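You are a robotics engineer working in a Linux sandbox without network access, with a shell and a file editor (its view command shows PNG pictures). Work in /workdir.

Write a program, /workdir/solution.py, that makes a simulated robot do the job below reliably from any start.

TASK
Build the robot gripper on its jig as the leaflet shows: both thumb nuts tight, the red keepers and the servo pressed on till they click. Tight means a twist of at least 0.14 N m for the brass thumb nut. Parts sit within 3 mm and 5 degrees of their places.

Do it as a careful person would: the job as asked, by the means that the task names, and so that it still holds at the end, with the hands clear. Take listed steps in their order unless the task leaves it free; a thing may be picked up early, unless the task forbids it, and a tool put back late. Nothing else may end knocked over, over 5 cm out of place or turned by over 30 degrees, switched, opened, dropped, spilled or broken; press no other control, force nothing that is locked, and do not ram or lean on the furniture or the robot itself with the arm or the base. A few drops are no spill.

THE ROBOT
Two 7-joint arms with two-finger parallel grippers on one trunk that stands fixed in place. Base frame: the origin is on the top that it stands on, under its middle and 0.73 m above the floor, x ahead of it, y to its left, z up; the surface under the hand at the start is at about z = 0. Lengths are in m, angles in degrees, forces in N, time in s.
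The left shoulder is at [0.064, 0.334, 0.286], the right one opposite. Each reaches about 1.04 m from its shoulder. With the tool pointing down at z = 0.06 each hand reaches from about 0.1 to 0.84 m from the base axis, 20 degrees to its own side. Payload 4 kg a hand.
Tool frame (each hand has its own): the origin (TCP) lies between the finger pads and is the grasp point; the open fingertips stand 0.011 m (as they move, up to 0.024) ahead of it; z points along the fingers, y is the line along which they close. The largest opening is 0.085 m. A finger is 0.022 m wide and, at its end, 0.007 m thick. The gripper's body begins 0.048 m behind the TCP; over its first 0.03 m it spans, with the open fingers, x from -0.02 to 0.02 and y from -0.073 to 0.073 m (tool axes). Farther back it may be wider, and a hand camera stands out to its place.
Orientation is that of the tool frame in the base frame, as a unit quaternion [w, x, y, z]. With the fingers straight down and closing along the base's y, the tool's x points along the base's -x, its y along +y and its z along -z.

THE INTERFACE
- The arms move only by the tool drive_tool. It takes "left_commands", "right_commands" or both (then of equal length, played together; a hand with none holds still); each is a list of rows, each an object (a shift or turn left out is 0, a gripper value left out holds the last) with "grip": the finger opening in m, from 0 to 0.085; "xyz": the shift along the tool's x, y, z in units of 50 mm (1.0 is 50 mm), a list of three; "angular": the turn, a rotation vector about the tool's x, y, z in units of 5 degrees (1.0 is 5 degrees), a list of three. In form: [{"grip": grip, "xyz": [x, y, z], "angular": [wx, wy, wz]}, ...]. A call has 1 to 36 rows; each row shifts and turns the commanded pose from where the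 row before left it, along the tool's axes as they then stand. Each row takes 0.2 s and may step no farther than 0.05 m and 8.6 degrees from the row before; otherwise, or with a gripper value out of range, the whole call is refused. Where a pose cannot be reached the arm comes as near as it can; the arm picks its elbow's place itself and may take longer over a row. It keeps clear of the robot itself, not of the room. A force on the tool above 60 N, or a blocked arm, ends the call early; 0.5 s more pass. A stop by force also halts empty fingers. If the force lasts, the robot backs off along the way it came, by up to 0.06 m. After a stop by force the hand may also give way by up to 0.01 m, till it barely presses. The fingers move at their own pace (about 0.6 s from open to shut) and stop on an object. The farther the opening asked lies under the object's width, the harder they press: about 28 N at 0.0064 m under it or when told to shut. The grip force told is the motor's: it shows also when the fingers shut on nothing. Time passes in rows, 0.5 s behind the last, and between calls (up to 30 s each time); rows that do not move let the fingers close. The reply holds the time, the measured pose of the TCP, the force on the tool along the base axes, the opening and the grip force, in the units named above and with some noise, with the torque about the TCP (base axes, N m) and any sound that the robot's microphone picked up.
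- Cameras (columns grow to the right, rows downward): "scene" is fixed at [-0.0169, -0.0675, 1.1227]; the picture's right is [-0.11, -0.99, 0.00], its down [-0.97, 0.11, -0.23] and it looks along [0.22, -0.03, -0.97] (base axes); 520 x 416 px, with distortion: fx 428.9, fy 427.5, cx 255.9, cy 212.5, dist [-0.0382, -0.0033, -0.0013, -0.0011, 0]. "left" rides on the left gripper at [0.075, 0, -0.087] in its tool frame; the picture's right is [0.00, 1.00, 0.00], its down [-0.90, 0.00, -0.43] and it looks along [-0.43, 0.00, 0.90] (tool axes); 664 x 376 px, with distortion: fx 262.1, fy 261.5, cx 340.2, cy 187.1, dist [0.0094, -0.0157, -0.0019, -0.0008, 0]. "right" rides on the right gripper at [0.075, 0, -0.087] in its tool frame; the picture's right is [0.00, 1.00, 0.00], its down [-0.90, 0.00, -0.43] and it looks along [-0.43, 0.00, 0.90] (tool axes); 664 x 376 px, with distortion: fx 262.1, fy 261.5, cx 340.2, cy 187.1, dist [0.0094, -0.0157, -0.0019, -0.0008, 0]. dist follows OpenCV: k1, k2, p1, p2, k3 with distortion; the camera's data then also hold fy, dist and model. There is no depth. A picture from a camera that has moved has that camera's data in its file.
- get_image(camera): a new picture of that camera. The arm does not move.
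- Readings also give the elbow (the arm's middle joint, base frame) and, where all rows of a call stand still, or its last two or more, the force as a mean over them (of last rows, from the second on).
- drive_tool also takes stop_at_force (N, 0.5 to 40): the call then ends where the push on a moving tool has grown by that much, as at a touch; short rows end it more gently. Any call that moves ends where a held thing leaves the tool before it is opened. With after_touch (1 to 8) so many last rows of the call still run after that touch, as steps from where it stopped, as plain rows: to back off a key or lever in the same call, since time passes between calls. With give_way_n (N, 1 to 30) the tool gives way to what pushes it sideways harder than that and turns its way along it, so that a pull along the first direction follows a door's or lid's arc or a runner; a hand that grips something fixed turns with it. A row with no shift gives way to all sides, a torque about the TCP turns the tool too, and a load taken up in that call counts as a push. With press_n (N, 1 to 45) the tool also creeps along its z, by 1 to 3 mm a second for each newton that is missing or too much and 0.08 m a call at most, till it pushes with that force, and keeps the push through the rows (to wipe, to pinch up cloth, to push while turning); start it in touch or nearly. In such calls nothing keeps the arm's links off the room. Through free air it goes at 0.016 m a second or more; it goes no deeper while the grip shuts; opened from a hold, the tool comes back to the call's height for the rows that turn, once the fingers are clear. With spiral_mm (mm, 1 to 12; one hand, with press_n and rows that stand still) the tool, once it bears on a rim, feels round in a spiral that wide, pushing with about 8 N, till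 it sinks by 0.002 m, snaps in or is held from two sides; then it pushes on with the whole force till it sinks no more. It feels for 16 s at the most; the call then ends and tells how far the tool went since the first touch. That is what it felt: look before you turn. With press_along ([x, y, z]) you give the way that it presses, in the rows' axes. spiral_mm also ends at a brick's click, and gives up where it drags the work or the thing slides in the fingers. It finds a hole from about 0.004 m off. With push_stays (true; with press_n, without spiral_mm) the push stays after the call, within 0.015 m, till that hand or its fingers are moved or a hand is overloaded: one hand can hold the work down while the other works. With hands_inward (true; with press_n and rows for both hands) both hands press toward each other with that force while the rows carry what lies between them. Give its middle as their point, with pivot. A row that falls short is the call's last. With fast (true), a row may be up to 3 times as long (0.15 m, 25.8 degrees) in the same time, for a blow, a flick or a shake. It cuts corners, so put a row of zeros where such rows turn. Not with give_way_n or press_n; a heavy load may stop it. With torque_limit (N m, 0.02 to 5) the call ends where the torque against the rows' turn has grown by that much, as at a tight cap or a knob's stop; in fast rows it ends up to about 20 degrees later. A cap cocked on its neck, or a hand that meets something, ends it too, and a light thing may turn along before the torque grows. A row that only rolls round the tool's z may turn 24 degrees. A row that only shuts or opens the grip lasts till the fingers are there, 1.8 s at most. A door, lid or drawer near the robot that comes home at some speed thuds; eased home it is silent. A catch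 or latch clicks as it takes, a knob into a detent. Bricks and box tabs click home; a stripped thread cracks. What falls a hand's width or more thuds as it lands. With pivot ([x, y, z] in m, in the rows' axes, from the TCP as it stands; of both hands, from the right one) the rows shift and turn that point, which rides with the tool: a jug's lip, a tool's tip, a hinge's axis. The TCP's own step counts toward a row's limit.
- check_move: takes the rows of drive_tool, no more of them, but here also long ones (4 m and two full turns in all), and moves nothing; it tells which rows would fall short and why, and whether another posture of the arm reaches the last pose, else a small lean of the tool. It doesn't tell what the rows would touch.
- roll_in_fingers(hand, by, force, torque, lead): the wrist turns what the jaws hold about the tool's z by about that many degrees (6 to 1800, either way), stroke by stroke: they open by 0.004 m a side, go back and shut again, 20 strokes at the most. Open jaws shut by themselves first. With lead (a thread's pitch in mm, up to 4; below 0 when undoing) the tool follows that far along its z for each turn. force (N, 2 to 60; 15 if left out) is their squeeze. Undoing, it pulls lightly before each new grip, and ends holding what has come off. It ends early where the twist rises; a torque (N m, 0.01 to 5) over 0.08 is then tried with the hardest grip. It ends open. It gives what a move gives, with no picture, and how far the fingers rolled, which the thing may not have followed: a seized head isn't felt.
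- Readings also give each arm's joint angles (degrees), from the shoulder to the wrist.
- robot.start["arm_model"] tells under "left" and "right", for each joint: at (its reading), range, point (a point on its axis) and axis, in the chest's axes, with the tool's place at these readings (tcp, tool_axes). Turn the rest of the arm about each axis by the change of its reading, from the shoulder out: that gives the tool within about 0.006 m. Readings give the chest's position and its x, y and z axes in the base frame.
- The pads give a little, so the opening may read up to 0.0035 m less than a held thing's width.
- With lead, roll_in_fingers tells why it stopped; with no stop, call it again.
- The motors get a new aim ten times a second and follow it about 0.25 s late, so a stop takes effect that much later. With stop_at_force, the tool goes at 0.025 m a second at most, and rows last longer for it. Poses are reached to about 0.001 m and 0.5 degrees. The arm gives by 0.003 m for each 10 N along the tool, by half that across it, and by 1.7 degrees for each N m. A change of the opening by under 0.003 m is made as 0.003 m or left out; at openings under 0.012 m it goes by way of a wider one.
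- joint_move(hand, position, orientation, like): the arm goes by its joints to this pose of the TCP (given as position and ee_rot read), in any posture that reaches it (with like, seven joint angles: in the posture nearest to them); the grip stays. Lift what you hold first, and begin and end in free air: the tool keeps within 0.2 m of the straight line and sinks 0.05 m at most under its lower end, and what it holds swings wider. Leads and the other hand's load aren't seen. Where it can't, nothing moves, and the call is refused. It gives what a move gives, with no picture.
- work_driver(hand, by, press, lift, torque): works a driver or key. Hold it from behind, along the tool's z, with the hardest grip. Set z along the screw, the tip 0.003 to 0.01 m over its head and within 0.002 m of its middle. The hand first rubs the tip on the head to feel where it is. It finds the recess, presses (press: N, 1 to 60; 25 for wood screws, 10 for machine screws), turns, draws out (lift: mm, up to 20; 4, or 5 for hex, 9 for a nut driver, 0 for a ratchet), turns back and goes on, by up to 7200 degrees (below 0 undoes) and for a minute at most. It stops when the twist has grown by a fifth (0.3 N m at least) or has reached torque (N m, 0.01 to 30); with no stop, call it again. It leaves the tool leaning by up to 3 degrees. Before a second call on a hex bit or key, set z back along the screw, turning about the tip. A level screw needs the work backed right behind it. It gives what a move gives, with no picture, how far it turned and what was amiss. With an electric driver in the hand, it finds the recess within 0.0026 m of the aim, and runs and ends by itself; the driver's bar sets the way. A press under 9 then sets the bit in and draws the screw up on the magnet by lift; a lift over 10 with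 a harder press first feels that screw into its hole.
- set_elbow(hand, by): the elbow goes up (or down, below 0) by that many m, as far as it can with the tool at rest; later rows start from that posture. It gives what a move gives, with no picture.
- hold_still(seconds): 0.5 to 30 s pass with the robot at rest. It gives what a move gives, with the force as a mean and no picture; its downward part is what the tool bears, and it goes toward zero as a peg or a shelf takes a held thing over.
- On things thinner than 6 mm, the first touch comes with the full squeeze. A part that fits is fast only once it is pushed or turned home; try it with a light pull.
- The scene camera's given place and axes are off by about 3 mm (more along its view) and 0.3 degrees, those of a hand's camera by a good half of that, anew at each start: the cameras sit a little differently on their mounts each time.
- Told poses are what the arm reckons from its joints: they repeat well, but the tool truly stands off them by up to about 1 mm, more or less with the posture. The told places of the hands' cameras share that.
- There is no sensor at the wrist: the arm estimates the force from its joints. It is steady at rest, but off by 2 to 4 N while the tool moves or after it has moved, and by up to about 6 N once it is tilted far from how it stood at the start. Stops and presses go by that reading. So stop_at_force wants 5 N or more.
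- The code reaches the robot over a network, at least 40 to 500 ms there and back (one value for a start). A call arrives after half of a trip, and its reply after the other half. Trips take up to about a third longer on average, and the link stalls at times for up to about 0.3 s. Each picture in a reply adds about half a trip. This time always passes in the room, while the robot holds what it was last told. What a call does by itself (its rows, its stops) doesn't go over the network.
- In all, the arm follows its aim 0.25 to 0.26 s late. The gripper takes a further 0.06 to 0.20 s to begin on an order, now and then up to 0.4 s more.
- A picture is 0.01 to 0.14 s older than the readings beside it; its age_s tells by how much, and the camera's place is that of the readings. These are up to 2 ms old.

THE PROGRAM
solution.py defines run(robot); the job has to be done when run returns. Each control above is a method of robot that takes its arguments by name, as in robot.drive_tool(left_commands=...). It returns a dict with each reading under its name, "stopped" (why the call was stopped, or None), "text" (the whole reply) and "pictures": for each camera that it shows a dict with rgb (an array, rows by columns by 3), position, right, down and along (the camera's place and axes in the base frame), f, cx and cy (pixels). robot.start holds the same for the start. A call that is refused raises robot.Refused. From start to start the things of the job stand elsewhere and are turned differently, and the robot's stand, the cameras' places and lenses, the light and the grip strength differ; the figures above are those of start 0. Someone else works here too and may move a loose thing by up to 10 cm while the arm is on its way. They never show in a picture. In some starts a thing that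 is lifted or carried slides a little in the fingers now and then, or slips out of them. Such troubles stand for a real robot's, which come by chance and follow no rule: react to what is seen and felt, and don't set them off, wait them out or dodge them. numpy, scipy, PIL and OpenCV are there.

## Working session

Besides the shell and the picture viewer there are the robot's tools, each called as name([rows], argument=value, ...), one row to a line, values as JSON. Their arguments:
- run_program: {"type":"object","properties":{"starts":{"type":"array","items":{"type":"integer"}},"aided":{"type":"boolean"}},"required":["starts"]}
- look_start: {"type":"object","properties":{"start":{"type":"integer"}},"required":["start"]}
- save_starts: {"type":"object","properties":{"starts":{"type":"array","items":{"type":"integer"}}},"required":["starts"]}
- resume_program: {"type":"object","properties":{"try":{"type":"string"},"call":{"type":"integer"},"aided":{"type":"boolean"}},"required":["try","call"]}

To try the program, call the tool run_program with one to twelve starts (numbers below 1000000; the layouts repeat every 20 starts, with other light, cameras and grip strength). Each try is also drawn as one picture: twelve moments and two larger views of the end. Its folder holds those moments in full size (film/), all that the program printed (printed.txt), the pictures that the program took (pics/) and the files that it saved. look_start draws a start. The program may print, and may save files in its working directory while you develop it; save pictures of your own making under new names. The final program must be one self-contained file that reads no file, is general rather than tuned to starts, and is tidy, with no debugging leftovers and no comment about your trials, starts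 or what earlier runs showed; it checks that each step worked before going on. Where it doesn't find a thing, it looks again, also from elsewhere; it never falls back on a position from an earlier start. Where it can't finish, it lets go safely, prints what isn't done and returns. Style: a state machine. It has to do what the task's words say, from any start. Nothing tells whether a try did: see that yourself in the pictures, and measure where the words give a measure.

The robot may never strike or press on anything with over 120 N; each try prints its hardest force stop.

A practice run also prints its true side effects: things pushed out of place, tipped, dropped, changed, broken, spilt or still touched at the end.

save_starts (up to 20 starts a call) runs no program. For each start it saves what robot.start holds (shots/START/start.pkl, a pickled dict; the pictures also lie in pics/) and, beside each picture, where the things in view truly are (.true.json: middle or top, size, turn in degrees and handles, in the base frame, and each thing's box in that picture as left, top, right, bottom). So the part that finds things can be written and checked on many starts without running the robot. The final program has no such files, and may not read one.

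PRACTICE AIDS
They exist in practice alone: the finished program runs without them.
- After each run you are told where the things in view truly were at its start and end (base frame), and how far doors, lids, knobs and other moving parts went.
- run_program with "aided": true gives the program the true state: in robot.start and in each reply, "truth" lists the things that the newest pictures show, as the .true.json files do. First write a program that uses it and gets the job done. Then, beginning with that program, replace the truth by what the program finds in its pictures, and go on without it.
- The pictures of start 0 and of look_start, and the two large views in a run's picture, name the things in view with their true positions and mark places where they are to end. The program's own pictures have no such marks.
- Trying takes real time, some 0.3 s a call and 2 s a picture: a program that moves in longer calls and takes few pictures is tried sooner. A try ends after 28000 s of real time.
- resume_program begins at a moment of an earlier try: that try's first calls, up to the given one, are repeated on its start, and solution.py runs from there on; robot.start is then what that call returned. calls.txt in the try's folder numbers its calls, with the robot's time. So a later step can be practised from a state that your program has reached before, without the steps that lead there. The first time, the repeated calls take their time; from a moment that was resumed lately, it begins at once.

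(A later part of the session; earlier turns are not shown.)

```bash
cd /workdir; cat src/f_arm.py src/g_workplace.py
```

```text
# ---------------------------------------------------------------- the arms

class Interrupted(Exception):
    """A move ended early, or fell short, where that was not meant to happen."""


class Arm:
    """One arm with its hand and camera."""
    UPPER_ARM, FOREARM, HAND = 421.0, 314.0, 309.5
    NEWTONS_PER_MM = 2.4

    def __init__(self, robot, side, readings):
        self.robot, self.side, self.readings = robot, side, readings
        self.sign = 1 if side == "left" else -1
        points = robot.start["arm_model"][side]["point"]
        self.shoulder = 1000 * np.add(robot.start["chest position"], [*points[0][:2], points[1][2]])
        self.camera_error, self.easing = np.eye(4), []

    def read(self, name):
        return np.array(self.readings[f"{self.side}_{name}"], float)

    @property
    def tool(self):
        return pose(1000 * self.read("position"), Rotation.from_quat(np.roll(self.read("ee_rot"), -1)).as_matrix())

    @property
    def opening(self):
        return float(np.clip(1000 * self.read("opening"), 0, WIDEST))

    def call(self, control, **arguments):
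        reply = getattr(self.robot, control)(**arguments)
        self.readings.update(reply)
        return reply

    def look(self):
        return View(self.robot.get_image(camera=self.side)["pictures"][self.side], self)

    def links(self, position, direction):
        """The upper arm and the forearm, with the elbow up, for a tool at this place."""
        span = position - self.HAND * direction - self.shoulder
        reach, along = np.clip(np.linalg.norm(span), 150, self.UPPER_ARM + self.FOREARM - 1), unit(span)
        out = (self.UPPER_ARM ** 2 - self.FOREARM ** 2 + reach ** 2) / (2 * reach)
        upper = along * out + unit(Z - along * along[2]) * np.sqrt(self.UPPER_ARM ** 2 - out ** 2)
        return upper, span - upper

    def roll(self, tool):
        """The angle of the last joint."""
        hinge = unit(np.cross(self.links(tool[:3, 3], tool[:3, 2])[1], tool[:3, 2]))
        return -bearing((-hinge @ tool[:3, 1], hinge @ tool[:3, 0]))

    def with_roll(self, position, direction, roll):
        y = -turn(direction, roll) @ unit(np.cross(self.links(position, direction)[1], direction))
        return pose(position, np.column_stack([np.cross(y, direction), y, direction]))

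    def strain(self, tool):
        """Zero for an easy pose, more toward the ends of the joints, infinite beyond them."""
        upper, fore = self.links(tool[:3, 3], tool[:3, 2])
        reach, bend = np.linalg.norm(upper + fore), angle(fore, tool[:3, 2])
        spare = np.array([(reach - 249) / 40, (715 - reach) / 60, (112 - bend) / 10, (bend - 12) / 10,
                          (166 - abs(self.roll(tool))) / 40])
        return np.inf if spare.min() < 0 else 2 * float(np.sum(np.maximum(1 - spare, 0) ** 2))

    def arc(self, start, goal, step):
        """Poses that swing the wrist round the shoulder and roll the hand the way its joint allows."""
        def polar(tool):
            span = tool[:3, 3] - self.HAND * tool[:3, 2] - self.shoulder
            return np.array([np.hypot(*span[:2]), bearing(span), tool[2, 3], self.roll(tool), *tool[:3, 2]])

        first, last, rolled = polar(start), polar(goal), self.sign * self.read("joint angles")[6]
        first[3] = rolled + wrap(first[3] - rolled)
        out, swing, rise, roll = (last - first)[:4]
        length = np.linalg.norm([out, np.radians(swing) * max(first[0], last[0]), rise])
        count = int(max(length, 6 * np.hypot(roll - swing, angle(first[4:], last[4:]))) / step) + 1
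        path = []
        for radius, heading, height, roll, *direction in np.linspace(first, last, count + 1):
            position = self.shoulder + turn(Z, heading) @ X * radius + self.HAND * unit(direction)
            path.append(self.with_roll(np.append(position[:2], height), unit(direction), roll))
        return path

    def rows(self, path, step, swing=8.4):
        rows, now = [], self.tool
        for goal in path:
            start, count = now, int(max(np.divide(gap(now, goal), (step, swing)))) + 1
            for i in range(1, count + 1):
                change, now = inverse(now) @ blend(start, goal, i / count), blend(start, goal, i / count)
                rows.append({"xyz": (change[:3, 3] / 50).tolist(),
                             "angular": (turn_vector(change[:3, :3]) / 5).tolist()})
        return rows

    def drive(self, rows, **limits):
        """Plays rows, after taking off any push that the last move has left on."""
        rows, self.easing = self.easing + rows, []
        for first in range(0, len(rows), 36):
            reply = self.call("drive_tool", **{f"{self.side}_commands": rows[first:first + 36]}, **limits)
            if reply["stopped"]:
                break
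        return reply

    def can_follow(self, path):
        corners = [path[i] for i in np.unique(np.linspace(0, len(path) - 1, 30).round().astype(int))]
        reply = self.robot.check_move(**{f"{self.side}_commands": self.rows(corners, 2000, 360)})
        return "fall short" not in reply["text"]

    def move(self, *path, step=49, opening=None):
        """Goes through free air along these poses, after setting the jaws if an opening is given."""
        jaws = [] if opening is None or abs(opening - self.opening) < 1 else [{"grip": opening / 1000}]
        reply = self.drive(jaws + self.rows(path, step) + [{}])
        if reply["stopped"] or (path and max(gap(self.tool, path[-1])) > 8):
            raise Interrupted(reply["stopped"] or "the arm fell short")

    def settle(self, goal, point=(0, 0, 20)):
        """Goes to a pose close by, and corrects for as long as that brings the tool nearer."""
        for _ in range(3):
            self.move(goal, step=20)
            distance, twist = gap(self.tool, goal, point)
            if distance < 0.35 and twist < 0.4:
                break

    def feel(self, goal, force, step=5):
        """Goes slowly toward a pose, till something pushes back; tells how far short it stopped."""
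        way = unit(goal[:3, 3] - self.tool[:3, 3])
        stopped = self.drive(self.rows([goal], step), stop_at_force=force)["stopped"]
        short = float(way @ (goal[:3, 3] - self.tool[:3, 3]))
        if short > 1 and not stopped:
            self.easing = self.rows([shifted(self.tool, -short * way)], 20) + [{}]
        return short

    def push(self, force, rows, **options):
        """Plays rows while pressing straight down."""
        reply = self.drive(rows, press_n=force, press_along=(-self.tool[2, :3]).tolist(), **options)
        self.easing = self.rows([shifted(self.tool, force / self.NEWTONS_PER_MM * Z)], 20) + [{}]
        return reply

    def grip(self, opening):
        self.drive([{"grip": opening / 1000}, {}])

    def repose(self, goal):
        """Goes to a pose by the joints, which also brings the elbow back up."""
        upper, fore = self.links(goal[:3, 3], goal[:3, 2])
        like = [-self.sign * bearing(upper + fore), angle(Z, upper), 0, angle(upper, fore), 0,
                angle(fore, goal[:3, 2]), self.sign * self.roll(goal)]
        self.call("joint_move", hand=self.side, position=(goal[:3, 3] / 1000).tolist(), like=like,
                  orientation=np.roll(Rotation.from_matrix(goal[:3, :3]).as_quat(), 1).tolist())

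    def parking(self):
        position = self.shoulder * [1, 1, 0] + turn(Z, 60 * self.sign) @ [360, 0, 260]
        return self.with_roll(position, -Z, np.clip(self.roll(self.tool), -130, 130))


# ---------------------------------------------------------------- the workplace

class Workplace:
    """What is known of the table and of everything on it."""
    SURE, FAIR = 0.52, 0.33

    def __init__(self, shoulders):
        self.parts = [Part(kind, seat) for kind, seat in leaflet_steps()]
        self.jig = Body(Shape(jig_solids(), 1, 2))
        self.trays = Body(Shape(tray_solids() + rest_solids(), 2, 3))
        self.leaflet = Body(Shape(leaflet_solids(), 6, 12))
        posts = [Solid(circle(x, y, 55), 0, z + 60, "grey") for x, y, z in shoulders]
        self.trunk = Body(Shape(posts + [Solid(circle(0, 0, 58), 0, 600, "grey")], 8, 12), np.eye(4))
        self.wall = Body(Shape([Solid(rectangle(-10, 0, -1000, 1000), 0, 500, "grey")], 10, 25))
        self.plan = None

    def next_part(self):
        return next((part for part in self.parts if not part.fixed), None)

    def loose(self):
        return [part for part in self.parts if part.pose is not None and not part.mounted]

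    def missing(self):
        return [part for part in self.parts if part.pose is None]

    def lacks(self, kind):
        return [part for part in self.missing() if part.kind is kind]

    def bodies(self, but=()):
        bodies = [self.jig, self.trays, self.leaflet, self.trunk, self.wall] + self.parts
        return [body for body in bodies if body.pose is not None and body not in but]

    def cloud(self, but=(), near=None):
        """Points on all that the hand may not touch; low ones only where they lie near a point."""
        points = np.vstack([body.cloud for body in self.bodies(but)])
        points = points[points[:, 2] > 1]
        if near is not None:
            points = points[np.linalg.norm(points[:, :2] - near[:2], axis=1) < np.clip(5 * points[:, 2], 130, 400)]
        return points

    def screens(self, point, but=()):
        """The bodies that may hide something at this point from a camera."""
        return [body for body in self.parts + [self.leaflet] if body.pose is not None and body not in but
                and np.linalg.norm(body.centre - point) < body.shape.radius + 70]

    def neighbours(self, body, within, but):
        """The loose parts that lie within some distance of a body, as seen from above, the nearest first."""
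        outline = cKDTree(body.cloud[:, :2])
        distances = {part: outline.query(part.cloud[:, :2], distance_upper_bound=within)[0].min()
                     for part in self.loose() if part is not but}
        return sorted((part for part in distances if distances[part] < within), key=distances.get)

    def find_bench(self, views):
        """Finds the jig with its trays, the leaflet and the wall, and calibrates the cameras on the way."""
        plan, plates = TablePlan(views), jig_solids()[:1] + tray_solids()
        found = plan.locate([plate.rings[0] for plate in plates])
        if found is None:
            return False
        bench = Body(Shape(jig_solids() + tray_solids(), 2, 3))
        bench.pose = Fit(bench.shape, shifted(found, 8 * Z), views, slack=(9, 9, 1e-3, 1e-3, 1e-3, 3),
                         reaches=(12, 8, 5, 3)).pose
        if min(calibrate(bench, views), calibrate(bench, views)) < 4:
            return False
        self.plan, self.jig.pose, self.trays.pose = plan, bench.pose, bench.pose
        self.wall.pose = pose((plan.spots[:, 0].max(), 0, 0))
        found = plan.locate([rectangle(-96, 96, -210, 210)])
        if found is not None:
            guess = found @ flat_pose(0, 0, 0, 0 if found[:3, 0] @ found[:3, 3] > 0 else 180) @ pose((-96, 0, 0))
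            self.leaflet.pose = Fit(self.leaflet.shape, guess, views, slack=(4, 4, 1e-3, 1e-3, 1e-3, 1)).pose
        return True

    def find_parts(self, views):
        """Looks for the missing parts in what the known ones leave unexplained."""
        kinds, doubtful = dict.fromkeys(part.kind for part in self.missing()), []
        for upright in (True, False):
            for kind in kinds:
                patches = [blob for view in views if self.lacks(kind)
                           for blob in blobs(kind, view, self.unexplained(view)) if self.on_table(blob[2])]
                for _, view, middle, radius in sorted(patches, key=lambda blob: blob[0])[:30]:
                    if self.lacks(kind) and all(np.linalg.norm(part.centre - middle) > 12 for part in self.loose()):
                        ups = kind.ups[:1] if upright else kind.ups[1:]
                        fit = sighting(kind, views, view, middle, radius, ups, self.screens(middle))
                        if fit and fit.score > self.SURE and kind.tilt(fit.pose) < 50:
                            self.claim(kind, fit)
                        elif fit and fit.score > self.FAIR:
                            doubtful.append((kind, fit))
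        for kind, fit in sorted(doubtful, key=lambda item: item[0].tilt(item[1].pose) / 2000 - item[1].score):
            self.claim(kind, fit)

    def unexplained(self, view):
        hulls = [body.cloud for body in self.parts + [self.leaflet] if body.pose is not None]
        hulls += [np.vstack([np.insert(post.rings[0], 2, z, 1) for z in (0, 0.6 * view.eye[2, 3])])
                  for post in self.trunk.shape.solids]
        return view.open & ndimage.binary_erosion(view.beside(hulls), iterations=2)

    def on_table(self, point):
        return np.all((point[:2] > self.plan.spots.min(0)[:2]) & (point[:2] < self.plan.spots.max(0)[:2]))

    def claim(self, kind, fit):
        """Gives a missing part the pose of a fit, unless no part could lie there."""
        shape = kind.shape
        inner = apply(fit.pose, shape.face_points[:200] - 2 * shape.face_normals[:200])
        taken = any(body.shape.contains(apply(inverse(body.pose), inner)).mean() > 0.1
                    for body in self.screens(inner.mean(0)))
        lacking = self.lacks(kind)
        if lacking and not taken and fit.in_sight > 0.5 and -6 < apply(fit.pose, shape.corners)[:, 2].min() < 65:
            lacking[0].pose = kind.righted(self.rested(fit).pose)
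            lacking[0].fit = fit  # DEV

    def rested(self, fit):
        """The part of a fit laid level on what is under it, where that suits the pictures as well."""
        shape = fit.shape
        up = max(np.vstack([fit.pose[:3, :3].T, -fit.pose[:3, :3].T]), key=lambda axis: axis[2])
        level = turned(fit.pose, turn_between(up, Z), apply(fit.pose, shape.centre))
        points = apply(level, shape.face_points)
        sole = apply(inverse(self.jig.pose), points[points[:, 2] < points[:, 2].min() + 0.3])
        floor = max([self.jig.pose[2, 3] + solid.z1 for solid in self.jig.shape.solids + self.trays.shape.solids
                     if solid.covers(sole[:, :2]).mean() > 0.2], default=0)
        level = shifted(level, (floor - points[:, 2].min()) * Z)
        if np.abs(apply(level, shape.corners) - apply(fit.pose, shape.corners)).max() < 3 + 60 / shape.radius:
            flat = Fit(shape, level, fit.views, fit.others, (5, 5, 1e-3, 1e-3, 1e-3, 5), None, (4, 3, 2, 1.5), 300)
            if flat.score > fit.score - 0.04:
                return flat
        return fit

    def refit(self, part, views):
        """Measures a part anew in close views; it counts as missing if they do not show it there."""
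        fit = Fit(part.shape, part.pose, views, self.screens(part.centre, [part]), (6, 6, 6, 20, 20, 20),
                  reaches=(12, 8, 5, 3, 2, 1.5))
        fit = polished(part.kind, fit)
        part.fit = fit  # DEV
        part.pose = part.kind.righted(self.rested(fit).pose) if fit.score > 0.42 and fit.in_sight > 0.5 else None

    def refresh(self, views, but=()):
        """Forgets the loose parts that the views show to be gone from their places."""
        for part in self.loose():
            near = best_views(part.shape, part.pose, views)
            if part not in but and near and near[0].scale_at(part.centre) > 0.7:
                fit = Fit(part.shape, part.pose, near, self.screens(part.centre, [part]), (3, 3, 3, 3, 3, 3), most=200)
                if fit.in_sight > 0.75 and fit.score < 0.25:
                    log('gone', part.kind.name, part.centre, fit.score, fit.in_sight)  # DEV
                    part.pose = None

    def jig_in(self, view):
        """The jig's pose as one close view shows it, which takes in the arm's small error at that place."""
        fit = Fit(self.assembly(), self.jig.pose, [view], self.loose(), (2, 2, 1.5, 0.1, 0.1, 0.3), most=2500)
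        log('  jig', fit.edges, fit.pose[:3, 3] - self.jig.pose[:3, 3], turn_vector(fit.pose[:3, :3] @ self.jig.pose[:3, :3].T))  # DEV
        return fit.pose

    def assembly(self):
        """The jig with what is mounted on it, as one shape."""
        solids = jig_solids()
        for part in self.parts:
            if part.fixed:
                solids += [solid.moved(part.seat) for solid in part.shape.solids]
        return Shape(solids, 0.8, 2)
```

```bash
cd /workdir; cat src/h_planner.py
```

```text
# ---------------------------------------------------------------- planning

RELEASE_GAP = 2.5
APPROACH_GAPS = ((6.0, 0.0), (3.5, 1.0), (2.2, 4.0))


class Hold:
    """A way to have a part between the jaws: the tool's pose in the part's frame, fingertips at the grip."""

    def __init__(self, kind, point, y, z, cost):
        self.kind, self.cost, self.tips = kind, cost, pose(point, np.column_stack([np.cross(y, z), y, z]))

    def contact(self):
        """The width between the pads, its middle, and the depth from which both pads touch."""
        shape = self.kind.shape
        x, y, z = apply(inverse(self.tips), np.vstack([shape.face_points, shape.points])).T
        between = (np.abs(x) < 11) & (z < 4) & (z > -34)
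        y, z = y[between], z[between]
        return np.ptp(y), (y.max() + y.min()) / 2, max(z[y > y.max() - 0.5].min(), z[y < y.min() + 0.5].min())

    @property
    def width(self):
        return self.contact[0]

    def tool(self, depth=0.0):
        return self.tips @ pose((0, self.contact[1], depth - fingertip(min(self.width, WIDEST))))

    def room(self, frame, play, cloud):
        """How deep the fingers can go round the part at this pose, with this play on each side."""
        if self.width + 2 * play > WIDEST:
            return -np.inf
        boxes = gripper_boxes(self.width + 2 * play, self.width + 1)
        return min(headroom(frame @ self.tool(), padded(boxes, 1.3), cloud),
                   headroom(shifted(frame @ self.tool(), 500 * Z), boxes, apply(frame, self.kind.shape.cloud) + 500 * Z))


def square_holds(kind):
    """Holds from above with the pads flat on the part, fit for mounting it."""
    for point, line, cost in kind.grips:
        for y, pitch in itertools.product((line, -line), (0,) if kind.round else (0, -10, 10, -20, 20)):
            if cost < 5:
                yield Hold(kind, point, y, turn(y, pitch) @ -Z, cost + abs(pitch) / 4)


def any_holds(kind, up):
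    """Holds of all sorts on a part that lies with `up` upward, good enough for moving it."""
    for point, line, cost in kind.grips:
        for y in (line, -line):
            slope, x = 90 - angle(y, up), unit(np.cross(y, up))
            rises = {slope if abs(slope - rise) < 6 else rise for rise in (slope, 0, -12, 12)} if abs(slope) < 55 else ()
            for rise, pitch, aside in itertools.product(rises, range(-60, 61, 10), (0, -6, 6)):
                closing = turn(x, rise - slope) @ y
                z = turn(closing, pitch) @ turn(x, rise) @ -up
                yield Hold(kind, point + aside * np.cross(closing, z), closing, z,
                           cost + abs(pitch) / 15 + abs(slope - rise) / 5 + abs(aside) / 8)


class Plan:
    """Which arm takes a part how, and the pose that the part is to get."""

    def __init__(self, arm, part, hold, depth, play, target, mounting, cost):
        self.arm, self.part, self.target, self.mounting, self.cost = arm, part, target, mounting, cost
        self.hold, self.width, self.opening = hold.tool(depth), hold.width, hold.width + 2 * play

    @property
    def pick(self):
        return self.part.pose @ self.hold


class Planner:
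    """Finds holds, free places and paths that keep the hand clear of everything."""

    def __init__(self, place, arms):
        self.place, self.arms, self.failures = place, arms, []

    def effort(self, arm, tool):
        """The cost of bringing an arm to a pose; it grows where that has gone wrong before."""
        cost = arm.strain(tool)
        if np.isfinite(cost):
            cost += gap(arm.tool, tool)[0] / 400 + abs(arm.roll(tool) - arm.roll(arm.tool)) / 150
            cost += sum(penalty for other, failed, penalty in self.failures
                        if other is arm and max(np.divide(gap(tool, failed), (12, 14))) < 1)
        return cost

    @staticmethod
    def bite(hold, frame, cloud, most, least):
        """The best depth and play for taking a part, with their cost; None if the fingers find no room."""
        for play, cost in APPROACH_GAPS:
            depth = min(most, hold.room(frame, play, cloud))
            if depth >= hold.contact[2] + least:
                yield cost + 1.2 * max(0, hold.contact[2] + 7 - depth), depth, play
                if depth >= most:
                    break

    def seat_room(self, part, hold, seat, cloud):
        turns = part.kind.likenesses[:12:2] if part.kind.round else [np.eye(4)]
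        play = 4.5 if part.kind.round else RELEASE_GAP
        return min(hold.room(seat @ spin, play, cloud) for spin in turns)

    def mounting(self, part, but=()):
        """A plan that takes a part straight to its seat, or None."""
        place, kind = self.place, part.kind
        seat = place.jig.pose @ part.seat
        here, there = place.cloud([part, *but], part.centre), place.cloud([part, *but], seat[:3, 3])
        options, best = [], None
        for hold, arm in itertools.product(square_holds(kind), self.arms):
            pick = part.pose @ hold.tool()
            cost = hold.cost + self.effort(arm, pick) if pick[2, 2] < -0.75 else np.inf
            targets = [seat @ likeness for likeness in kind.likenesses if likeness[2, 2] > 0 and cost < np.inf]
            options += [(cost + arm.strain(target @ hold.tool()) * 2
                         + abs(arm.roll(target @ hold.tool()) - (60 if kind.round else arm.roll(pick))) / 150,
                         hold, arm, target) for target in targets]
        for cost, hold, arm, target in sorted(options, key=lambda option: option[0])[:200]:
            if cost >= (best.cost if best else 14):
                break
            most = min(8, hold.tips[2, 3] - 1.2, self.seat_room(part, hold, target, there))
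            for extra, depth, play in self.bite(hold, part.pose, here, most, 4.5):
                if cost + extra < (best.cost if best else 14):
                    best = Plan(arm, part, hold, depth, play, target, True, cost + extra)
        return best

    def moving(self, part):
        """A plan that lays a part down on a free spot, upright if that can be done, or None."""
        here, options, best = self.place.cloud([part], part.centre), [], None
        for hold in any_holds(part.kind, part.pose[2, :3]):
            pick = part.pose @ hold.tips @ pose((0, 0, -20))
            options += [(hold.cost + self.effort(arm, pick), hold, arm) for arm in self.arms]
        for cost, hold, arm in sorted(options, key=lambda option: option[0]):
            if cost >= (best.cost if best else 70):
                break
            for extra, depth, play in self.bite(hold, part.pose, here, 4, 3):
                for less in (0, 1.5, 3):
                    more, lay = self.laying(part.kind, hold.tool(depth - less), hold.width)
                    total = cost + extra + more + 1.2 * less
                    if total < (best.cost if best else 70) and depth - less >= hold.contact[2] + 3:
                        best = Plan(arm, part, hold, depth - less, play, lay, False, total)
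        if best:
            best.target = self.free_spot(best.arm, part, best.hold, best.width, best.target)
        return best if best and best.target is not None else None

    @staticmethod
    def laying(kind, hold, width):
        """The cost and the pose, over the origin, at which a part so held is best let go on the table."""
        hand = apply(hold, box_corners(padded(gripper_boxes(min(width + 2 * RELEASE_GAP, WIDEST), width), 1)))
        best = (np.inf, None)
        for up in (Z, -Z, Y, -Y):
            level = pose(rot=lying(up)) @ pose(-kind.shape.centre)
            pointing = (level @ hold)[:3, 2]
            for lean in np.arange(0, min(angle(pointing, -Z), kind.lean / (1 + abs(up[1]))) + 1e-3, 3):
                frame = pose(rot=turn(np.cross(pointing, -Z), lean)) @ level
                lowest = (kind.shape.corners @ frame[2, :3]).min()
                fall = max(0.3, lowest - (hand @ frame[2, :3]).min())
                cost = kind.tilt(level) / 5 + lean / 8 + fall
                if fall <= 2.5 and cost < best[0]:
                    best = (cost, shifted(frame, (fall - lowest - frame[2, 3]) * Z))
        return best

    def free_spot(self, arm, part, hold, width, lay):
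        """Where on the bare table to lay a part so that it is easy to take from there to its seat."""
        place, plan = self.place, self.place.plan
        cloud, free = place.cloud([part]), plan.bare.copy()
        free[plan.cells(cloud)] = False
        clearance = ndimage.distance_transform_edt(free) * plan.CELL
        free[:] = True
        free[plan.cells(cloud[cloud[:, 2] > 70])] = False
        elbow_room = ndimage.distance_transform_edt(free) * plan.CELL
        spots = thinned(plan.spots, 12)
        seat = apply(place.jig.pose @ part.seat, part.shape.centre)
        handy = [np.abs(np.linalg.norm((spots - other.shoulder)[:, :2], axis=1) - 470) < 175 for other in self.arms
                 if abs(np.linalg.norm((seat - other.shoulder)[:2]) - 480) < 190]
        spots = spots[np.any(handy, axis=0) & (elbow_room[plan.cells(spots)] > 100)]
        footprint, options = thinned(apply(lay, part.shape.cloud) * [1, 1, 0], 6), []
        for yaw in range(0, 360, 15):
            frame = flat_pose(0, 0, 0, yaw) @ lay
            room = clearance[plan.cells(spots[:, None] + footprint @ turn(Z, yaw).T)].min(1)
            costs = (np.linalg.norm(spots - part.centre, axis=1) / 150 + np.linalg.norm(spots - seat, axis=1) / 400
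                     + gap(frame, part.pose)[1] / 90 + np.maximum(30 - room, 0) / 6)
            options += [(costs[i], shifted(frame, spots[i])) for i in np.argsort(costs + 99 * (room < 16))[:40]
                        if room[i] >= 16]
        boxes = padded(gripper_boxes(min(width + 16, WIDEST), width), 4)
        for _, target in sorted(options, key=lambda option: option[0] + arm.strain(option[1] @ hold)):
            tool = target @ hold
            if arm.strain(tool) < 2 and headroom(shifted(tool, 500 * Z), boxes, cloud + 500 * Z) > 0:
                return target
        return None

    def lookouts(self, plan, height):
        """Two poses, each with an opening of the jaws, from which to see a part; the last is over its grip."""
        cloud, hover = self.place.cloud(near=plan.part.centre), plan.pick @ pose((0, 0, -height))

        def clear(tool, opening):
            return headroom(tool, padded(gripper_boxes(opening), 6), cloud) > 8 and plan.arm.strain(tool) < 4

        opening = WIDEST if clear(hover, WIDEST) else plan.opening
        asides = sorted((hover @ pose((0, y, -20)) for y in (-65, 65)), key=lambda tool: gap(tool, plan.arm.tool)[0])
        asides += [hover @ pose((-60, 0, -30)), hover @ pose((0, 0, -60))]
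        return [(tool, opening) for tool in asides if clear(tool, opening)][:1] + [(hover, opening)]

    def overhead(self, part, opening, height):
        """The handiest arm and pose with the fingers straight down, their tips that high over a seat."""
        seat = self.place.jig.pose @ part.seat
        position = apply(seat, part.shape.centre * [1, 1, 0]) + (height + fingertip(opening)) * Z
        yaws = bearing(seat[:3, 0]) + np.arange(0, 360, 15 if part.kind.round else 90)
        options = [(arm, pose(position, tool_down(yaw))) for arm in self.arms for yaw in yaws]
        return min(options, key=lambda option: self.effort(*option))

    def route(self, arm, goal, opening, load=None):
        """The lowest clear path to a pose, for the hand and the part in it; None if there is none."""
        start, cloud = arm.tool, self.place.cloud([load])
        boxes = gripper_boxes(max(opening, arm.opening), min(opening, arm.opening))
        if load:
            corners = apply(inverse(start) @ load.pose, load.shape.corners)
            boxes = np.vstack([boxes, [[corners.min(0), corners.max(0)]]])
        cloud, poses = np.vstack([thinned(cloud[cloud[:, 2] < 14], 9), cloud[cloud[:, 2] >= 14]]), arm.arc(start, goal, 16)
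        for height in (0, 45, 55, 65, 80, 95, 115, 140, 180, 230, 280, 330):
            def raised(tool):
                return shifted(tool, max(0, height - tool[2, 3]) * Z)

            if all(headroom(shifted(raised(tool), -4 * Z), padded(boxes, min(1 + 2 * min(i, len(poses) - 1 - i), 9)),
                            cloud) > 0 for i, tool in enumerate(poses)):
                path = [raised(tool) for tool in arm.arc(start, goal, 47)]
                return path[int(start[2, 3] >= height):] + [goal] * int(goal[2, 3] < height)
        return None
```

```bash
cd /workdir; cat src/i_machine.py; cat dev/trace.py dev/build.py dev/ed.py dev/rv.py dev/cl.py
```

```text
# ---------------------------------------------------------------- the job, as a state machine

class Assembler:
    """Each state is a method that does one thing, checks it and returns the next state."""
    HOVER = 60
    MOST_ATTEMPTS = 12
    MOST_SURVEYS = 8

    def __init__(self, robot):
        readings = dict(robot.start)
        self.robot, self.arms = robot, [Arm(robot, side, readings) for side in ("left", "right")]
        self.place = Workplace([arm.shoulder for arm in self.arms])
        self.planner = Planner(self.place, self.arms)
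        self.arm, self.plan, self.load = self.arms[0], None, None
        self.surveys, self.attempts = 0, collections.Counter()

    def run(self):
        state = self.survey
        while state:
            log('STATE', state.__name__)  # DEV
            try:
                state = state()
            except (Interrupted, self.robot.Refused) as trouble:
                print(f"Trouble in state '{state.__name__}': {trouble}")
                state = self.recover if state != self.finish else None

    def travel(self, arm, goal, opening=None):
        """Brings a hand to a pose, with the other arm out of the way."""
        other = self.arms[arm is self.arms[0]]
        if self.place.jig.pose is not None and gap(other.tool, other.parking())[0] > 30:
            self.go(other, other.parking())
        self.go(arm, goal, opening)

    def go(self, arm, goal, opening=None):
        self.arm, load = arm, self.load if self.load and arm is self.plan.arm else None
        if load:
            load.pose = arm.tool @ inverse(self.plan.hold)
        path = self.planner.route(arm, goal, arm.opening if opening is None else opening, load)
        if path is None or not arm.can_follow(path):
            raise Interrupted("there is no clear way")
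        arm.move(*path, opening=opening)

    def survey(self):
        """Sweeps both hand cameras over the table, along another line each time."""
        ahead, aside = ((340, 0), (280, 90), (380, -70))[self.surveys % 3]
        self.surveys += 1
        views = []
        for arm in self.arms:
            for yaw, y in ((90, -80), (90, 170), (90, 420), (-90, 670), (-90, 420), (-90, 170)):
                rot = tool_down(arm.sign * yaw)
                self.travel(arm, pose((ahead, arm.sign * (y + aside), 320) - rot @ CAMERA_PLACE, rot), WIDEST)
                views.append(arm.look())
            if arm is self.arms[0]:
                self.go(arm, arm.parking())
        if self.place.jig.pose is None and not self.place.find_bench(views):
            return self.survey if self.surveys < 3 else self.finish
        self.place.refresh(views)
        self.place.find_parts(views)
        return self.survey if self.place.missing() and self.surveys == 1 else self.choose

    def choose(self):
        """Takes the next step of the leaflet."""
        checkpoint(self)  # DEV
        part = self.place.next_part()
        if part is None:
            return self.finish
        if part.pose is None:
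            return self.survey if self.surveys < self.MOST_SURVEYS else self.finish
        if not part.mounted:
            self.plan = self.plan_for(part)
            if self.plan is None:
                return self.survey if self.surveys < self.MOST_SURVEYS else self.finish
            part = self.plan.part
        self.attempts[part] += 1
        if self.attempts[part] > self.MOST_ATTEMPTS:
            return self.finish
        return self.inspect if part.mounted else self.approach

    def plan_for(self, part):
        """A plan to mount a part, or else to move it, or what is in its way, to a free spot."""
        planner, seated = self.planner, Body(part.shape, self.place.jig.pose @ part.seat)
        for other in self.place.neighbours(seated, 24, part):
            plan = planner.moving(other)
            if plan:
                return plan
        plan = None if self.place.neighbours(seated, 3, part) else planner.mounting(part)
        crowd = self.place.neighbours(seated, 70, part) + self.place.neighbours(part, 70, part)
        if plan is None:
            culprits = (other for other in crowd if planner.mounting(part, [other]))
            plan = next(filter(None, map(planner.moving, itertools.chain(culprits, [part], crowd))), None)
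        return plan

    def approach(self):
        """Looks at the part from two places close by, and plans again on what that shows."""
        plan, place = self.plan, self.place
        arm, part, views = plan.arm, plan.part, []
        log_plan(plan)  # DEV
        for tool, opening in self.planner.lookouts(plan, self.HOVER):
            self.travel(arm, tool, opening)
            views.append(arm.look())
        place.refit(part, views)
        place.refresh(views, [part])
        place.find_parts(views)
        log_part(part)  # DEV
        if part.pose is None:
            return self.search
        self.plan = self.plan_for(place.next_part())
        if self.plan is None or self.plan.part is not part:
            return self.choose
        distance, twist = gap(arm.tool, self.plan.pick @ pose((0, 0, -self.HOVER)))
        return self.grasp if (distance < 45 and twist < 35) or self.attempts[part] % 3 == 0 else self.choose

    def search(self):
        """Looks round from higher up for a part that is not where it was."""
        arm, views = self.arm, []
        for ahead, aside in ((-70, -50), (-70, 50), (60, 0)):
            position = apply(arm.tool, (ahead, aside, 0)) if not views else apply(start, (ahead, aside, 0))
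            start = arm.tool if not views else start
            tool = arm.with_roll(np.append(position[:2], 200), -Z, np.clip(arm.roll(start), -150, 150))
            if np.isfinite(arm.strain(tool)) and self.planner.route(arm, tool, WIDEST):
                self.travel(arm, tool, WIDEST)
                views.append(arm.look())
        if views:
            self.place.refresh(views)
            self.place.find_parts(views)
        return self.survey if self.place.missing() and self.surveys < self.MOST_SURVEYS else self.choose

    def grasp(self):
        """Lowers the open jaws round the part and shuts them."""
        plan = self.plan
        arm, pick = plan.arm, plan.pick
        log_plan(plan)  # DEV
        hover = pick @ pose((0, 0, -self.HOVER))
        if max(gap(arm.tool, hover)) > 10:
            self.travel(arm, hover)
        arm.move(hover, pick @ pose((0, 0, -16)), step=23, opening=plan.opening)
        if arm.feel(pick, 8) < 2:
            arm.grip(0)
            log('closed', arm.opening, plan.width, gap(arm.tool, pick))  # DEV
            if -6 < arm.opening - plan.width < 3:
                self.load, plan.hold = plan.part, inverse(plan.part.pose) @ arm.tool
                return self.carry
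        self.planner.failures.append((arm, pick, 4))
        arm.move(hover, step=23, opening=plan.opening)
        return self.choose

    def carry(self):
        """Brings the part over its seat or its free spot."""
        plan = self.plan
        height = plan.part.kind.entry + 10 if plan.mounting else 25
        plan.arm.move(shifted(plan.arm.tool, 14 * Z), step=8)
        self.travel(plan.arm, shifted(plan.target @ plan.hold, height * Z))
        return self.align if plan.mounting else self.lay_down

    def see_load(self):
        """Takes a picture and finds in it how the part lies between the jaws."""
        plan = self.plan
        arm, part = plan.arm, plan.part
        view, expected = arm.look(), arm.tool @ inverse(plan.hold)
        fit = held_fit(part.kind, expected, view)
        log_held(plan, fit, expected)  # DEV
        if arm.opening < 3 or fit.score < 0.2:
            raise Interrupted(f"the {part.kind.name} is not in the hand as it should be")
        part.pose, plan.hold = fit.pose, inverse(fit.pose) @ arm.tool
        return view

    def lay_down(self):
        """Sets the part on the table and lets it go."""
        plan = self.plan
        arm, part = plan.arm, plan.part
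        self.place.refresh([self.see_load()], [part])
        lay = self.planner.laying(part.kind, plan.hold, plan.width)[1]
        target = None if lay is None else self.planner.free_spot(arm, part, plan.hold, plan.width, lay)
        goal = (plan.target if target is None else target) @ plan.hold
        if max(gap(arm.tool, shifted(goal, 25 * Z))) > 8:
            self.travel(arm, shifted(goal, 25 * Z))
        arm.move(shifted(goal, 8 * Z), step=20)
        arm.feel(goal, 6, 3)
        self.let_go(min(plan.width + 16, WIDEST))
        return self.choose

    def let_go(self, opening):
        plan = self.plan
        plan.part.pose, self.load = plan.part.kind.righted(plan.arm.tool @ inverse(plan.hold)), None
        plan.arm.grip(opening)
        plan.arm.move(plan.arm.tool @ pose((0, 0, -12)), plan.arm.tool @ pose((0, 0, -45)))

    def align(self):
        """Lines the part up over its pins, by one picture that shows both."""
        plan, place = self.plan, self.place
        arm, part = plan.arm, plan.part
        for _ in range(4):
            self.goal = place.jig_in(self.see_load()) @ inverse(place.jig.pose) @ plan.target @ plan.hold
            hover = shifted(self.goal, (part.kind.entry + 10) * Z)
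            if max(gap(arm.tool, hover)) < 4:
                arm.settle(shifted(self.goal, (part.kind.entry + 2.5) * Z))
                return self.insert
            arm.move(hover, step=20)
        raise Interrupted(f"the {part.kind.name} does not come to rest over its seat")

    def insert(self):
        """Lowers the part over its pins till it bears on its seat."""
        plan, goal = self.plan, self.goal
        arm, part = plan.arm, plan.part
        log('before', arm.tool[:3, 3] - goal[:3, 3], gap(arm.tool, goal)[1], arm.read('force'))  # DEV
        short = arm.feel(shifted(goal, -3 * Z), 8, 4) - 3
        log('short', short, arm.tool[:3, 3] - goal[:3, 3], gap(arm.tool, goal)[1], arm.read('force'))  # DEV
        if short > 4 and not part.kind.round and self.attempts[part] < 6:
            self.attempts[part] += 1
            arm.move(shifted(goal, (part.kind.entry + 10) * Z), step=8)
            return self.align
        if part.kind.round:
            for _ in range(2):
                arm.push(5, [{"angular": [0, 0, 1.6]}] * 10)
                log('turned', arm.tool[:3, 3] - goal[:3, 3], arm.read('force'), arm.read('moment'))  # DEV
        self.let_go(plan.width + 2 * RELEASE_GAP)
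        part.mounted = True
        return self.inspect

    def inspect(self):
        """Checks in a picture that the part sits on its seat."""
        place, part = self.place, self.place.next_part()
        arm, tool = self.planner.overhead(part, WIDEST, part.shape.high[2] + 35)
        self.travel(arm, tool, WIDEST)
        view = arm.look()
        part.pose = place.jig.pose @ part.seat
        seat = place.jig_in(view) @ part.seat
        fit = Fit(part.shape, shifted(seat, 7 * part.kind.round * Z), [view], place.screens(part.centre, [part]), (0.3, 0.3, 5, 3, 3, 0.5), reaches=(12, 8, 5, 3, 2, 1.5))
        log('inspect', part.kind.name, fit.score, fit.pose[:3, 3] - seat[:3, 3], turn_vector(fit.pose[:3, :3] @ seat[:3, :3].T), true_of(part))  # DEV
        self.goal = pose(seat[:3, 3], tool[:3, :3])
        self.rise = fit.pose[2, 3] - seat[2, 3]
        part.fixed = part.fixed or part.kind.fixing == "set"
        return self.choose if part.fixed else self.tighten if part.kind.round else self.press

    def press(self):
        """Pushes the part home with the shut fingertips, till it clicks."""
        arm, part = self.arm, self.place.next_part()
        tool = shifted(self.goal, (part.shape.high[2] + fingertip(0)) * Z)
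        arm.move(shifted(tool, 14 * Z), step=20, opening=0)
        short = arm.feel(shifted(tool, -3 * Z), 6, 4) - 3
        arm.push(32, [{}] * 10)
        log('pressed', short, arm.tool[:3, 3] - tool[:3, 3])  # DEV
        arm.move(shifted(tool, 30 * Z), step=20)
        part.fixed = True
        return self.choose

    def tighten(self):
        """Runs the nut down its stud till it is tight."""
        arm, part = self.arm, self.place.next_part()
        goal = shifted(self.goal, (7.6 + fingertip(20)) * Z)
        arm.move(shifted(goal, 22 * Z), step=20, opening=32)
        arm.settle(shifted(goal, 19 * Z))
        arm.feel(shifted(goal, self.rise * Z), 6)
        log('start', arm.tool[:3, 3] - goal[:3, 3])  # DEV
        for _ in range(6):
            reply = arm.call("roll_in_fingers", hand=arm.side, by=1800, torque=0.2, lead=1.0)
            log('rolled', arm.tool[:3, 3] - goal[:3, 3], arm.read('force'), arm.read('moment'))  # DEV
            arm.look()
            log_part(part)  # DEV
            if reply["stopped"]:
                break
        arm.move(shifted(arm.tool, 30 * Z), step=20)
        part.fixed = True
        return self.choose

    def recover(self):
        return self.finish

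    def finish(self):
        """Takes both hands clear and tells what is not done."""
        for arm in self.arms:
            self.go(arm, arm.parking())
        undone = [part.kind.name for part in self.place.parts if not part.fixed]
        print("Not done: " + ", ".join(undone) if undone else "The gripper is built.")


def run(robot):
    Assembler(robot).run()
import pickle, time, traceback
np.set_printoptions(suppress=True,precision=2,linewidth=200)
RESUME=None; LOGNAME='log.txt'; SAVE=True
class T_: n=0; clock=0; f=None; truth={}; t0=time.process_time()
TRUE={'palm plate':'white palm plate','blue-dot finger':'blue-dot gripper finger','yellow-dot finger':'yellow-dot gripper finger','wrist stub':'aluminium wrist stub','red keeper':'red pin keeper','cover plate':'white cover plate','thumb nut':'brass thumb nut','servo':'black servo'}
def fmt_(x):
    if isinstance(x,(float,np.floating)): return f'{x:.2f}'
    if isinstance(x,tuple): return '('+' '.join(map(fmt_,x))+')'
    return str(x)
def log(*a):
    if T_.f is None: T_.f=open(LOGNAME,'w')
    print(f'{T_.n} {T_.clock:.0f}s',*map(fmt_,a),file=T_.f,flush=True)
def true_of(part):
    L=[t for t in T_.truth if t['name']==TRUE.get(part.kind.name,part.kind.name)]
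    if not L or part.pose is None: return [(t['centre'],t['tilt']) for t in L]
    t=min(L,key=lambda t:np.linalg.norm(1000*np.array(t['centre'])-part.centre)); return 'true-est',np.round(1000*np.array(t['centre'])-part.centre,1),'tilt',t['tilt']
def log_part(p): log('part',p.kind.name,None if p.pose is None else (np.round(p.centre,1),'tilt',p.kind.tilt(p.pose)),'score',getattr(getattr(p,'fit',None),'score',None),true_of(p))
def log_plan(p): log('plan',p.part.kind.name,p.arm.side,'mount' if p.mounting else 'move','cost',p.cost,'w',p.width,p.opening,'hold',np.round(apply(p.hold,(0,0,fingertip(p.width))),1),p.hold[:3,2],'at',np.round(p.pick[:3,3]),'roll',round(p.arm.roll(p.pick)),'to',np.round((p.target@p.hold)[:3,3]),round(p.arm.roll(p.target@p.hold)))
def log_held(plan,fit,exp):
    R=plan.arm.tool[:3,:3]; c=fit.shape.centre
    log('held',fit.score,'d',R.T@(apply(fit.pose,c)-apply(exp,c)),'rot',R.T@turn_vector(fit.pose[:3,:3]@exp[:3,:3].T),'open',plan.arm.opening)
def checkpoint(m):
    P=m.place
    if SAVE: pickle.dump(dict(parts=[(p.pose,p.mounted,p.fixed) for p in P.parts],jig=P.jig.pose,leaflet=P.leaflet.pose,wall=P.wall.pose,plan=P.plan.__dict__,err=[a.camera_error for a in m.arms],start={k:v for k,v in m.arms[0].readings.items() if k!='pictures'}),open(f'ck{T_.n}.pkl','wb'))
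def restore(m,d):
    P=m.place
    for p,q in zip(P.parts,d['parts']): p.pose,p.mounted,p.fixed=q
    P.jig.pose=P.trays.pose=d['jig']; P.leaflet.pose=d['leaflet']; P.wall.pose=d['wall']; P.plan=TablePlan.__new__(TablePlan); P.plan.__dict__=d['plan']; m.surveys=1
    for a,e in zip(m.arms,d['err']): a.camera_error=e
class Rec_:
    def __init__(s,r):
        s.r=r; s.start=dict(r.start); s.Refused=r.Refused; s.f=open('calls.pkl','wb') if SAVE else None; s.put('start',{},r.start)
    def put(s,name,k,r):
        if not s.f: return
        if isinstance(r,dict): r={**r,'pictures':{c:{a:b for a,b in p.items() if a!='rgb'} for c,p in (r.get('pictures') or {}).items()}}
        pickle.dump((name,k,r),s.f); s.f.flush()
    def __getattr__(s,name):
        def call(**k):
            T_.n+=1
            try: r=getattr(s.r,name)(**k)
            except s.Refused as e: s.put(name,k,str(e)); log('REFUSED',name,str(e)); raise
            s.put(name,k,r); T_.clock=r.get('clock',T_.clock)
            if name=='get_image': T_.truth=r.get('truth') or []
            ex={a:b for a,b in r.items() if a[:5] not in('left_','chest') and a[:6]!='right_' and a not in('text','truth','pictures','clock','every row is in reach') and b is not None and 'joints allow' not in a}
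            if ex and name!='get_image': log('  !',name,str(ex).replace('the force on the tool changed by as much as was asked; the commanded pose now lies on the row\'s line, as far along as the tool got','touch')[:400])
            return r
        return call
def run(robot):
    r=Rec_(robot)
    try:
        if RESUME:
            d=pickle.load(open(RESUME,'rb')); r.start={**d['start'],**r.start}; m=Assembler(r); restore(m,d); T_.n=int(RESUME.split('ck')[-1][:-4])
            sv=m.survey
            def survey(): m.survey=sv; return m.choose
            m.survey=survey
        else: m=Assembler(r)
        T_.m=m; m.run()
    except Exception: log(traceback.format_exc()); raise
    finally: log('END cpu',time.process_time()-T_.t0)
import glob,sys,re
def source(): return ''.join(open(f).read() for f in sorted(glob.glob('/workdir/src/*.py')))
if __name__=='__main__':
    s=source(); a=sys.argv[1:]
    if a==['final']: s=''.join(l for l in s.splitlines(True) if not l.rstrip().endswith('# DEV'))
    else:
        s+='\n'+open('/workdir/dev/trace.py').read()
        for f in a: s+='\n'+(f if '=' in f else open(f).read())+'\n'
    open('/workdir/solution.py','w').write(s)
def ed(f,*pairs):
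    p='/workdir/src/'+f if '/' not in f else f; s=open(p).read()
    for a,b in zip(pairs[::2],pairs[1::2]):
        assert s.count(a)==1,(f,s.count(a),a[:70])
        s=s.replace(a,b)
    open(p,'w').write(s)
from env import *
def calls(run):
    f=open(f'/workdir/runs/{run}/calls.pkl','rb'); L=[]
    while True:
        try: L.append(pickle.load(f))
        except EOFError: return L
def tool_of(r,s): return pose(1000*np.array(r[s+'_position']),Rotation.from_quat(np.roll(r[s+'_ee_rot'],-1)).as_matrix())
class Run:
    def __init__(s,run):
        s.run=run; s.L=calls(run); s.hands={k:FakeHand(k) for k in('left','right')}; s.rd=[]; rd={}
        for name,k,r in s.L:
            if isinstance(r,dict): rd={**rd,**r}
            s.rd.append(rd)
        s.cks=sorted(int(f.split('ck')[-1][:-4]) for f in glob.glob(f'/workdir/runs/{run}/ck*.pkl'))
        s.lines=open(f'/workdir/runs/{run}/log.txt').read().splitlines(); s.off=int(s.lines[0].split()[0])
        s.pics=[i+s.off for i,c in enumerate(s.L) if c[0]=='get_image']
    def state(s,n): return [l.split()[3] for l in s.lines if ' STATE ' in l and int(l.split()[0])<n][-1]
    def ck(s,n): return load(f'/workdir/runs/{s.run}/ck{max([c for c in s.cks if c<n] or s.cks[:1])}.pkl')
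    def world(s,n,W):
        d=s.ck(n)
        for p,q in zip(W.parts,d['parts']): p.pose,p.mounted,p.fixed=q
        W.jig.pose=W.trays.pose=d['jig']; W.leaflet.pose=d['leaflet']; W.wall.pose=d['wall']; W.plan=TablePlan.__new__(TablePlan); W.plan.__dict__=d['plan']
        for h,e in zip(s.hands.values(),d['err']): h.camera_error=e
        return W
    def view(s,n):
        i=n-s.off; name,k,r=s.L[i]; side=k['camera']; h=s.hands[side]; h.tool=tool_of(s.rd[i],side); h.opening=float(np.clip(1000*s.rd[i][side+'_opening'],0,85))
        d=dict(r['pictures'][side]); F=sorted(glob.glob(f'/workdir/runs/{s.run}/pics/*.png'),key=lambda f:int(os.path.basename(f).split('_')[0])); f=F[len(F)-len(s.pics)+s.pics.index(n)]; assert side in f
        d['rgb']=cv2.imread(f)[:,:,::-1]; v=View(d,h); v.name=f'{n}{side[0]}'; v.truth=r.get('truth'); return v
from rv import *
R=Run(sys.argv[1]); a,b=int(sys.argv[2]),int(sys.argv[3])
for n in range(a,min(b+1,len(R.L)+R.off)):
    name,k,r=R.L[n-R.off]
    if name in('get_image','check_move','start') or not isinstance(r,dict): print(n,name,r if not isinstance(r,dict) else r['text'][:150] if name=='check_move' and 'fall short' in r['text'] else ''); continue
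    s=k.get('hand') or ('left' if 'left_commands' in k else 'right'); T=tool_of(r,s)
    print(n,round(r['clock'],1),name[:5],s[0],len(k.get(s+'_commands',[])),{a:b for a,b in k.items() if 'commands' not in a and a not in('hand','position','orientation','like')},np.round(T[:3,3],1),round(bearing(-T[:3,0]),1),'F',r[s+'_force'],'M',r[s+'_moment'],'o',round(r[s+'_opening']*1000,1),r[s+'_gripper_force'],(r['stopped'] or '')[:60],r.get('heard',''),r[s+'_joint angles'] if len(sys.argv)>4 else '')
```

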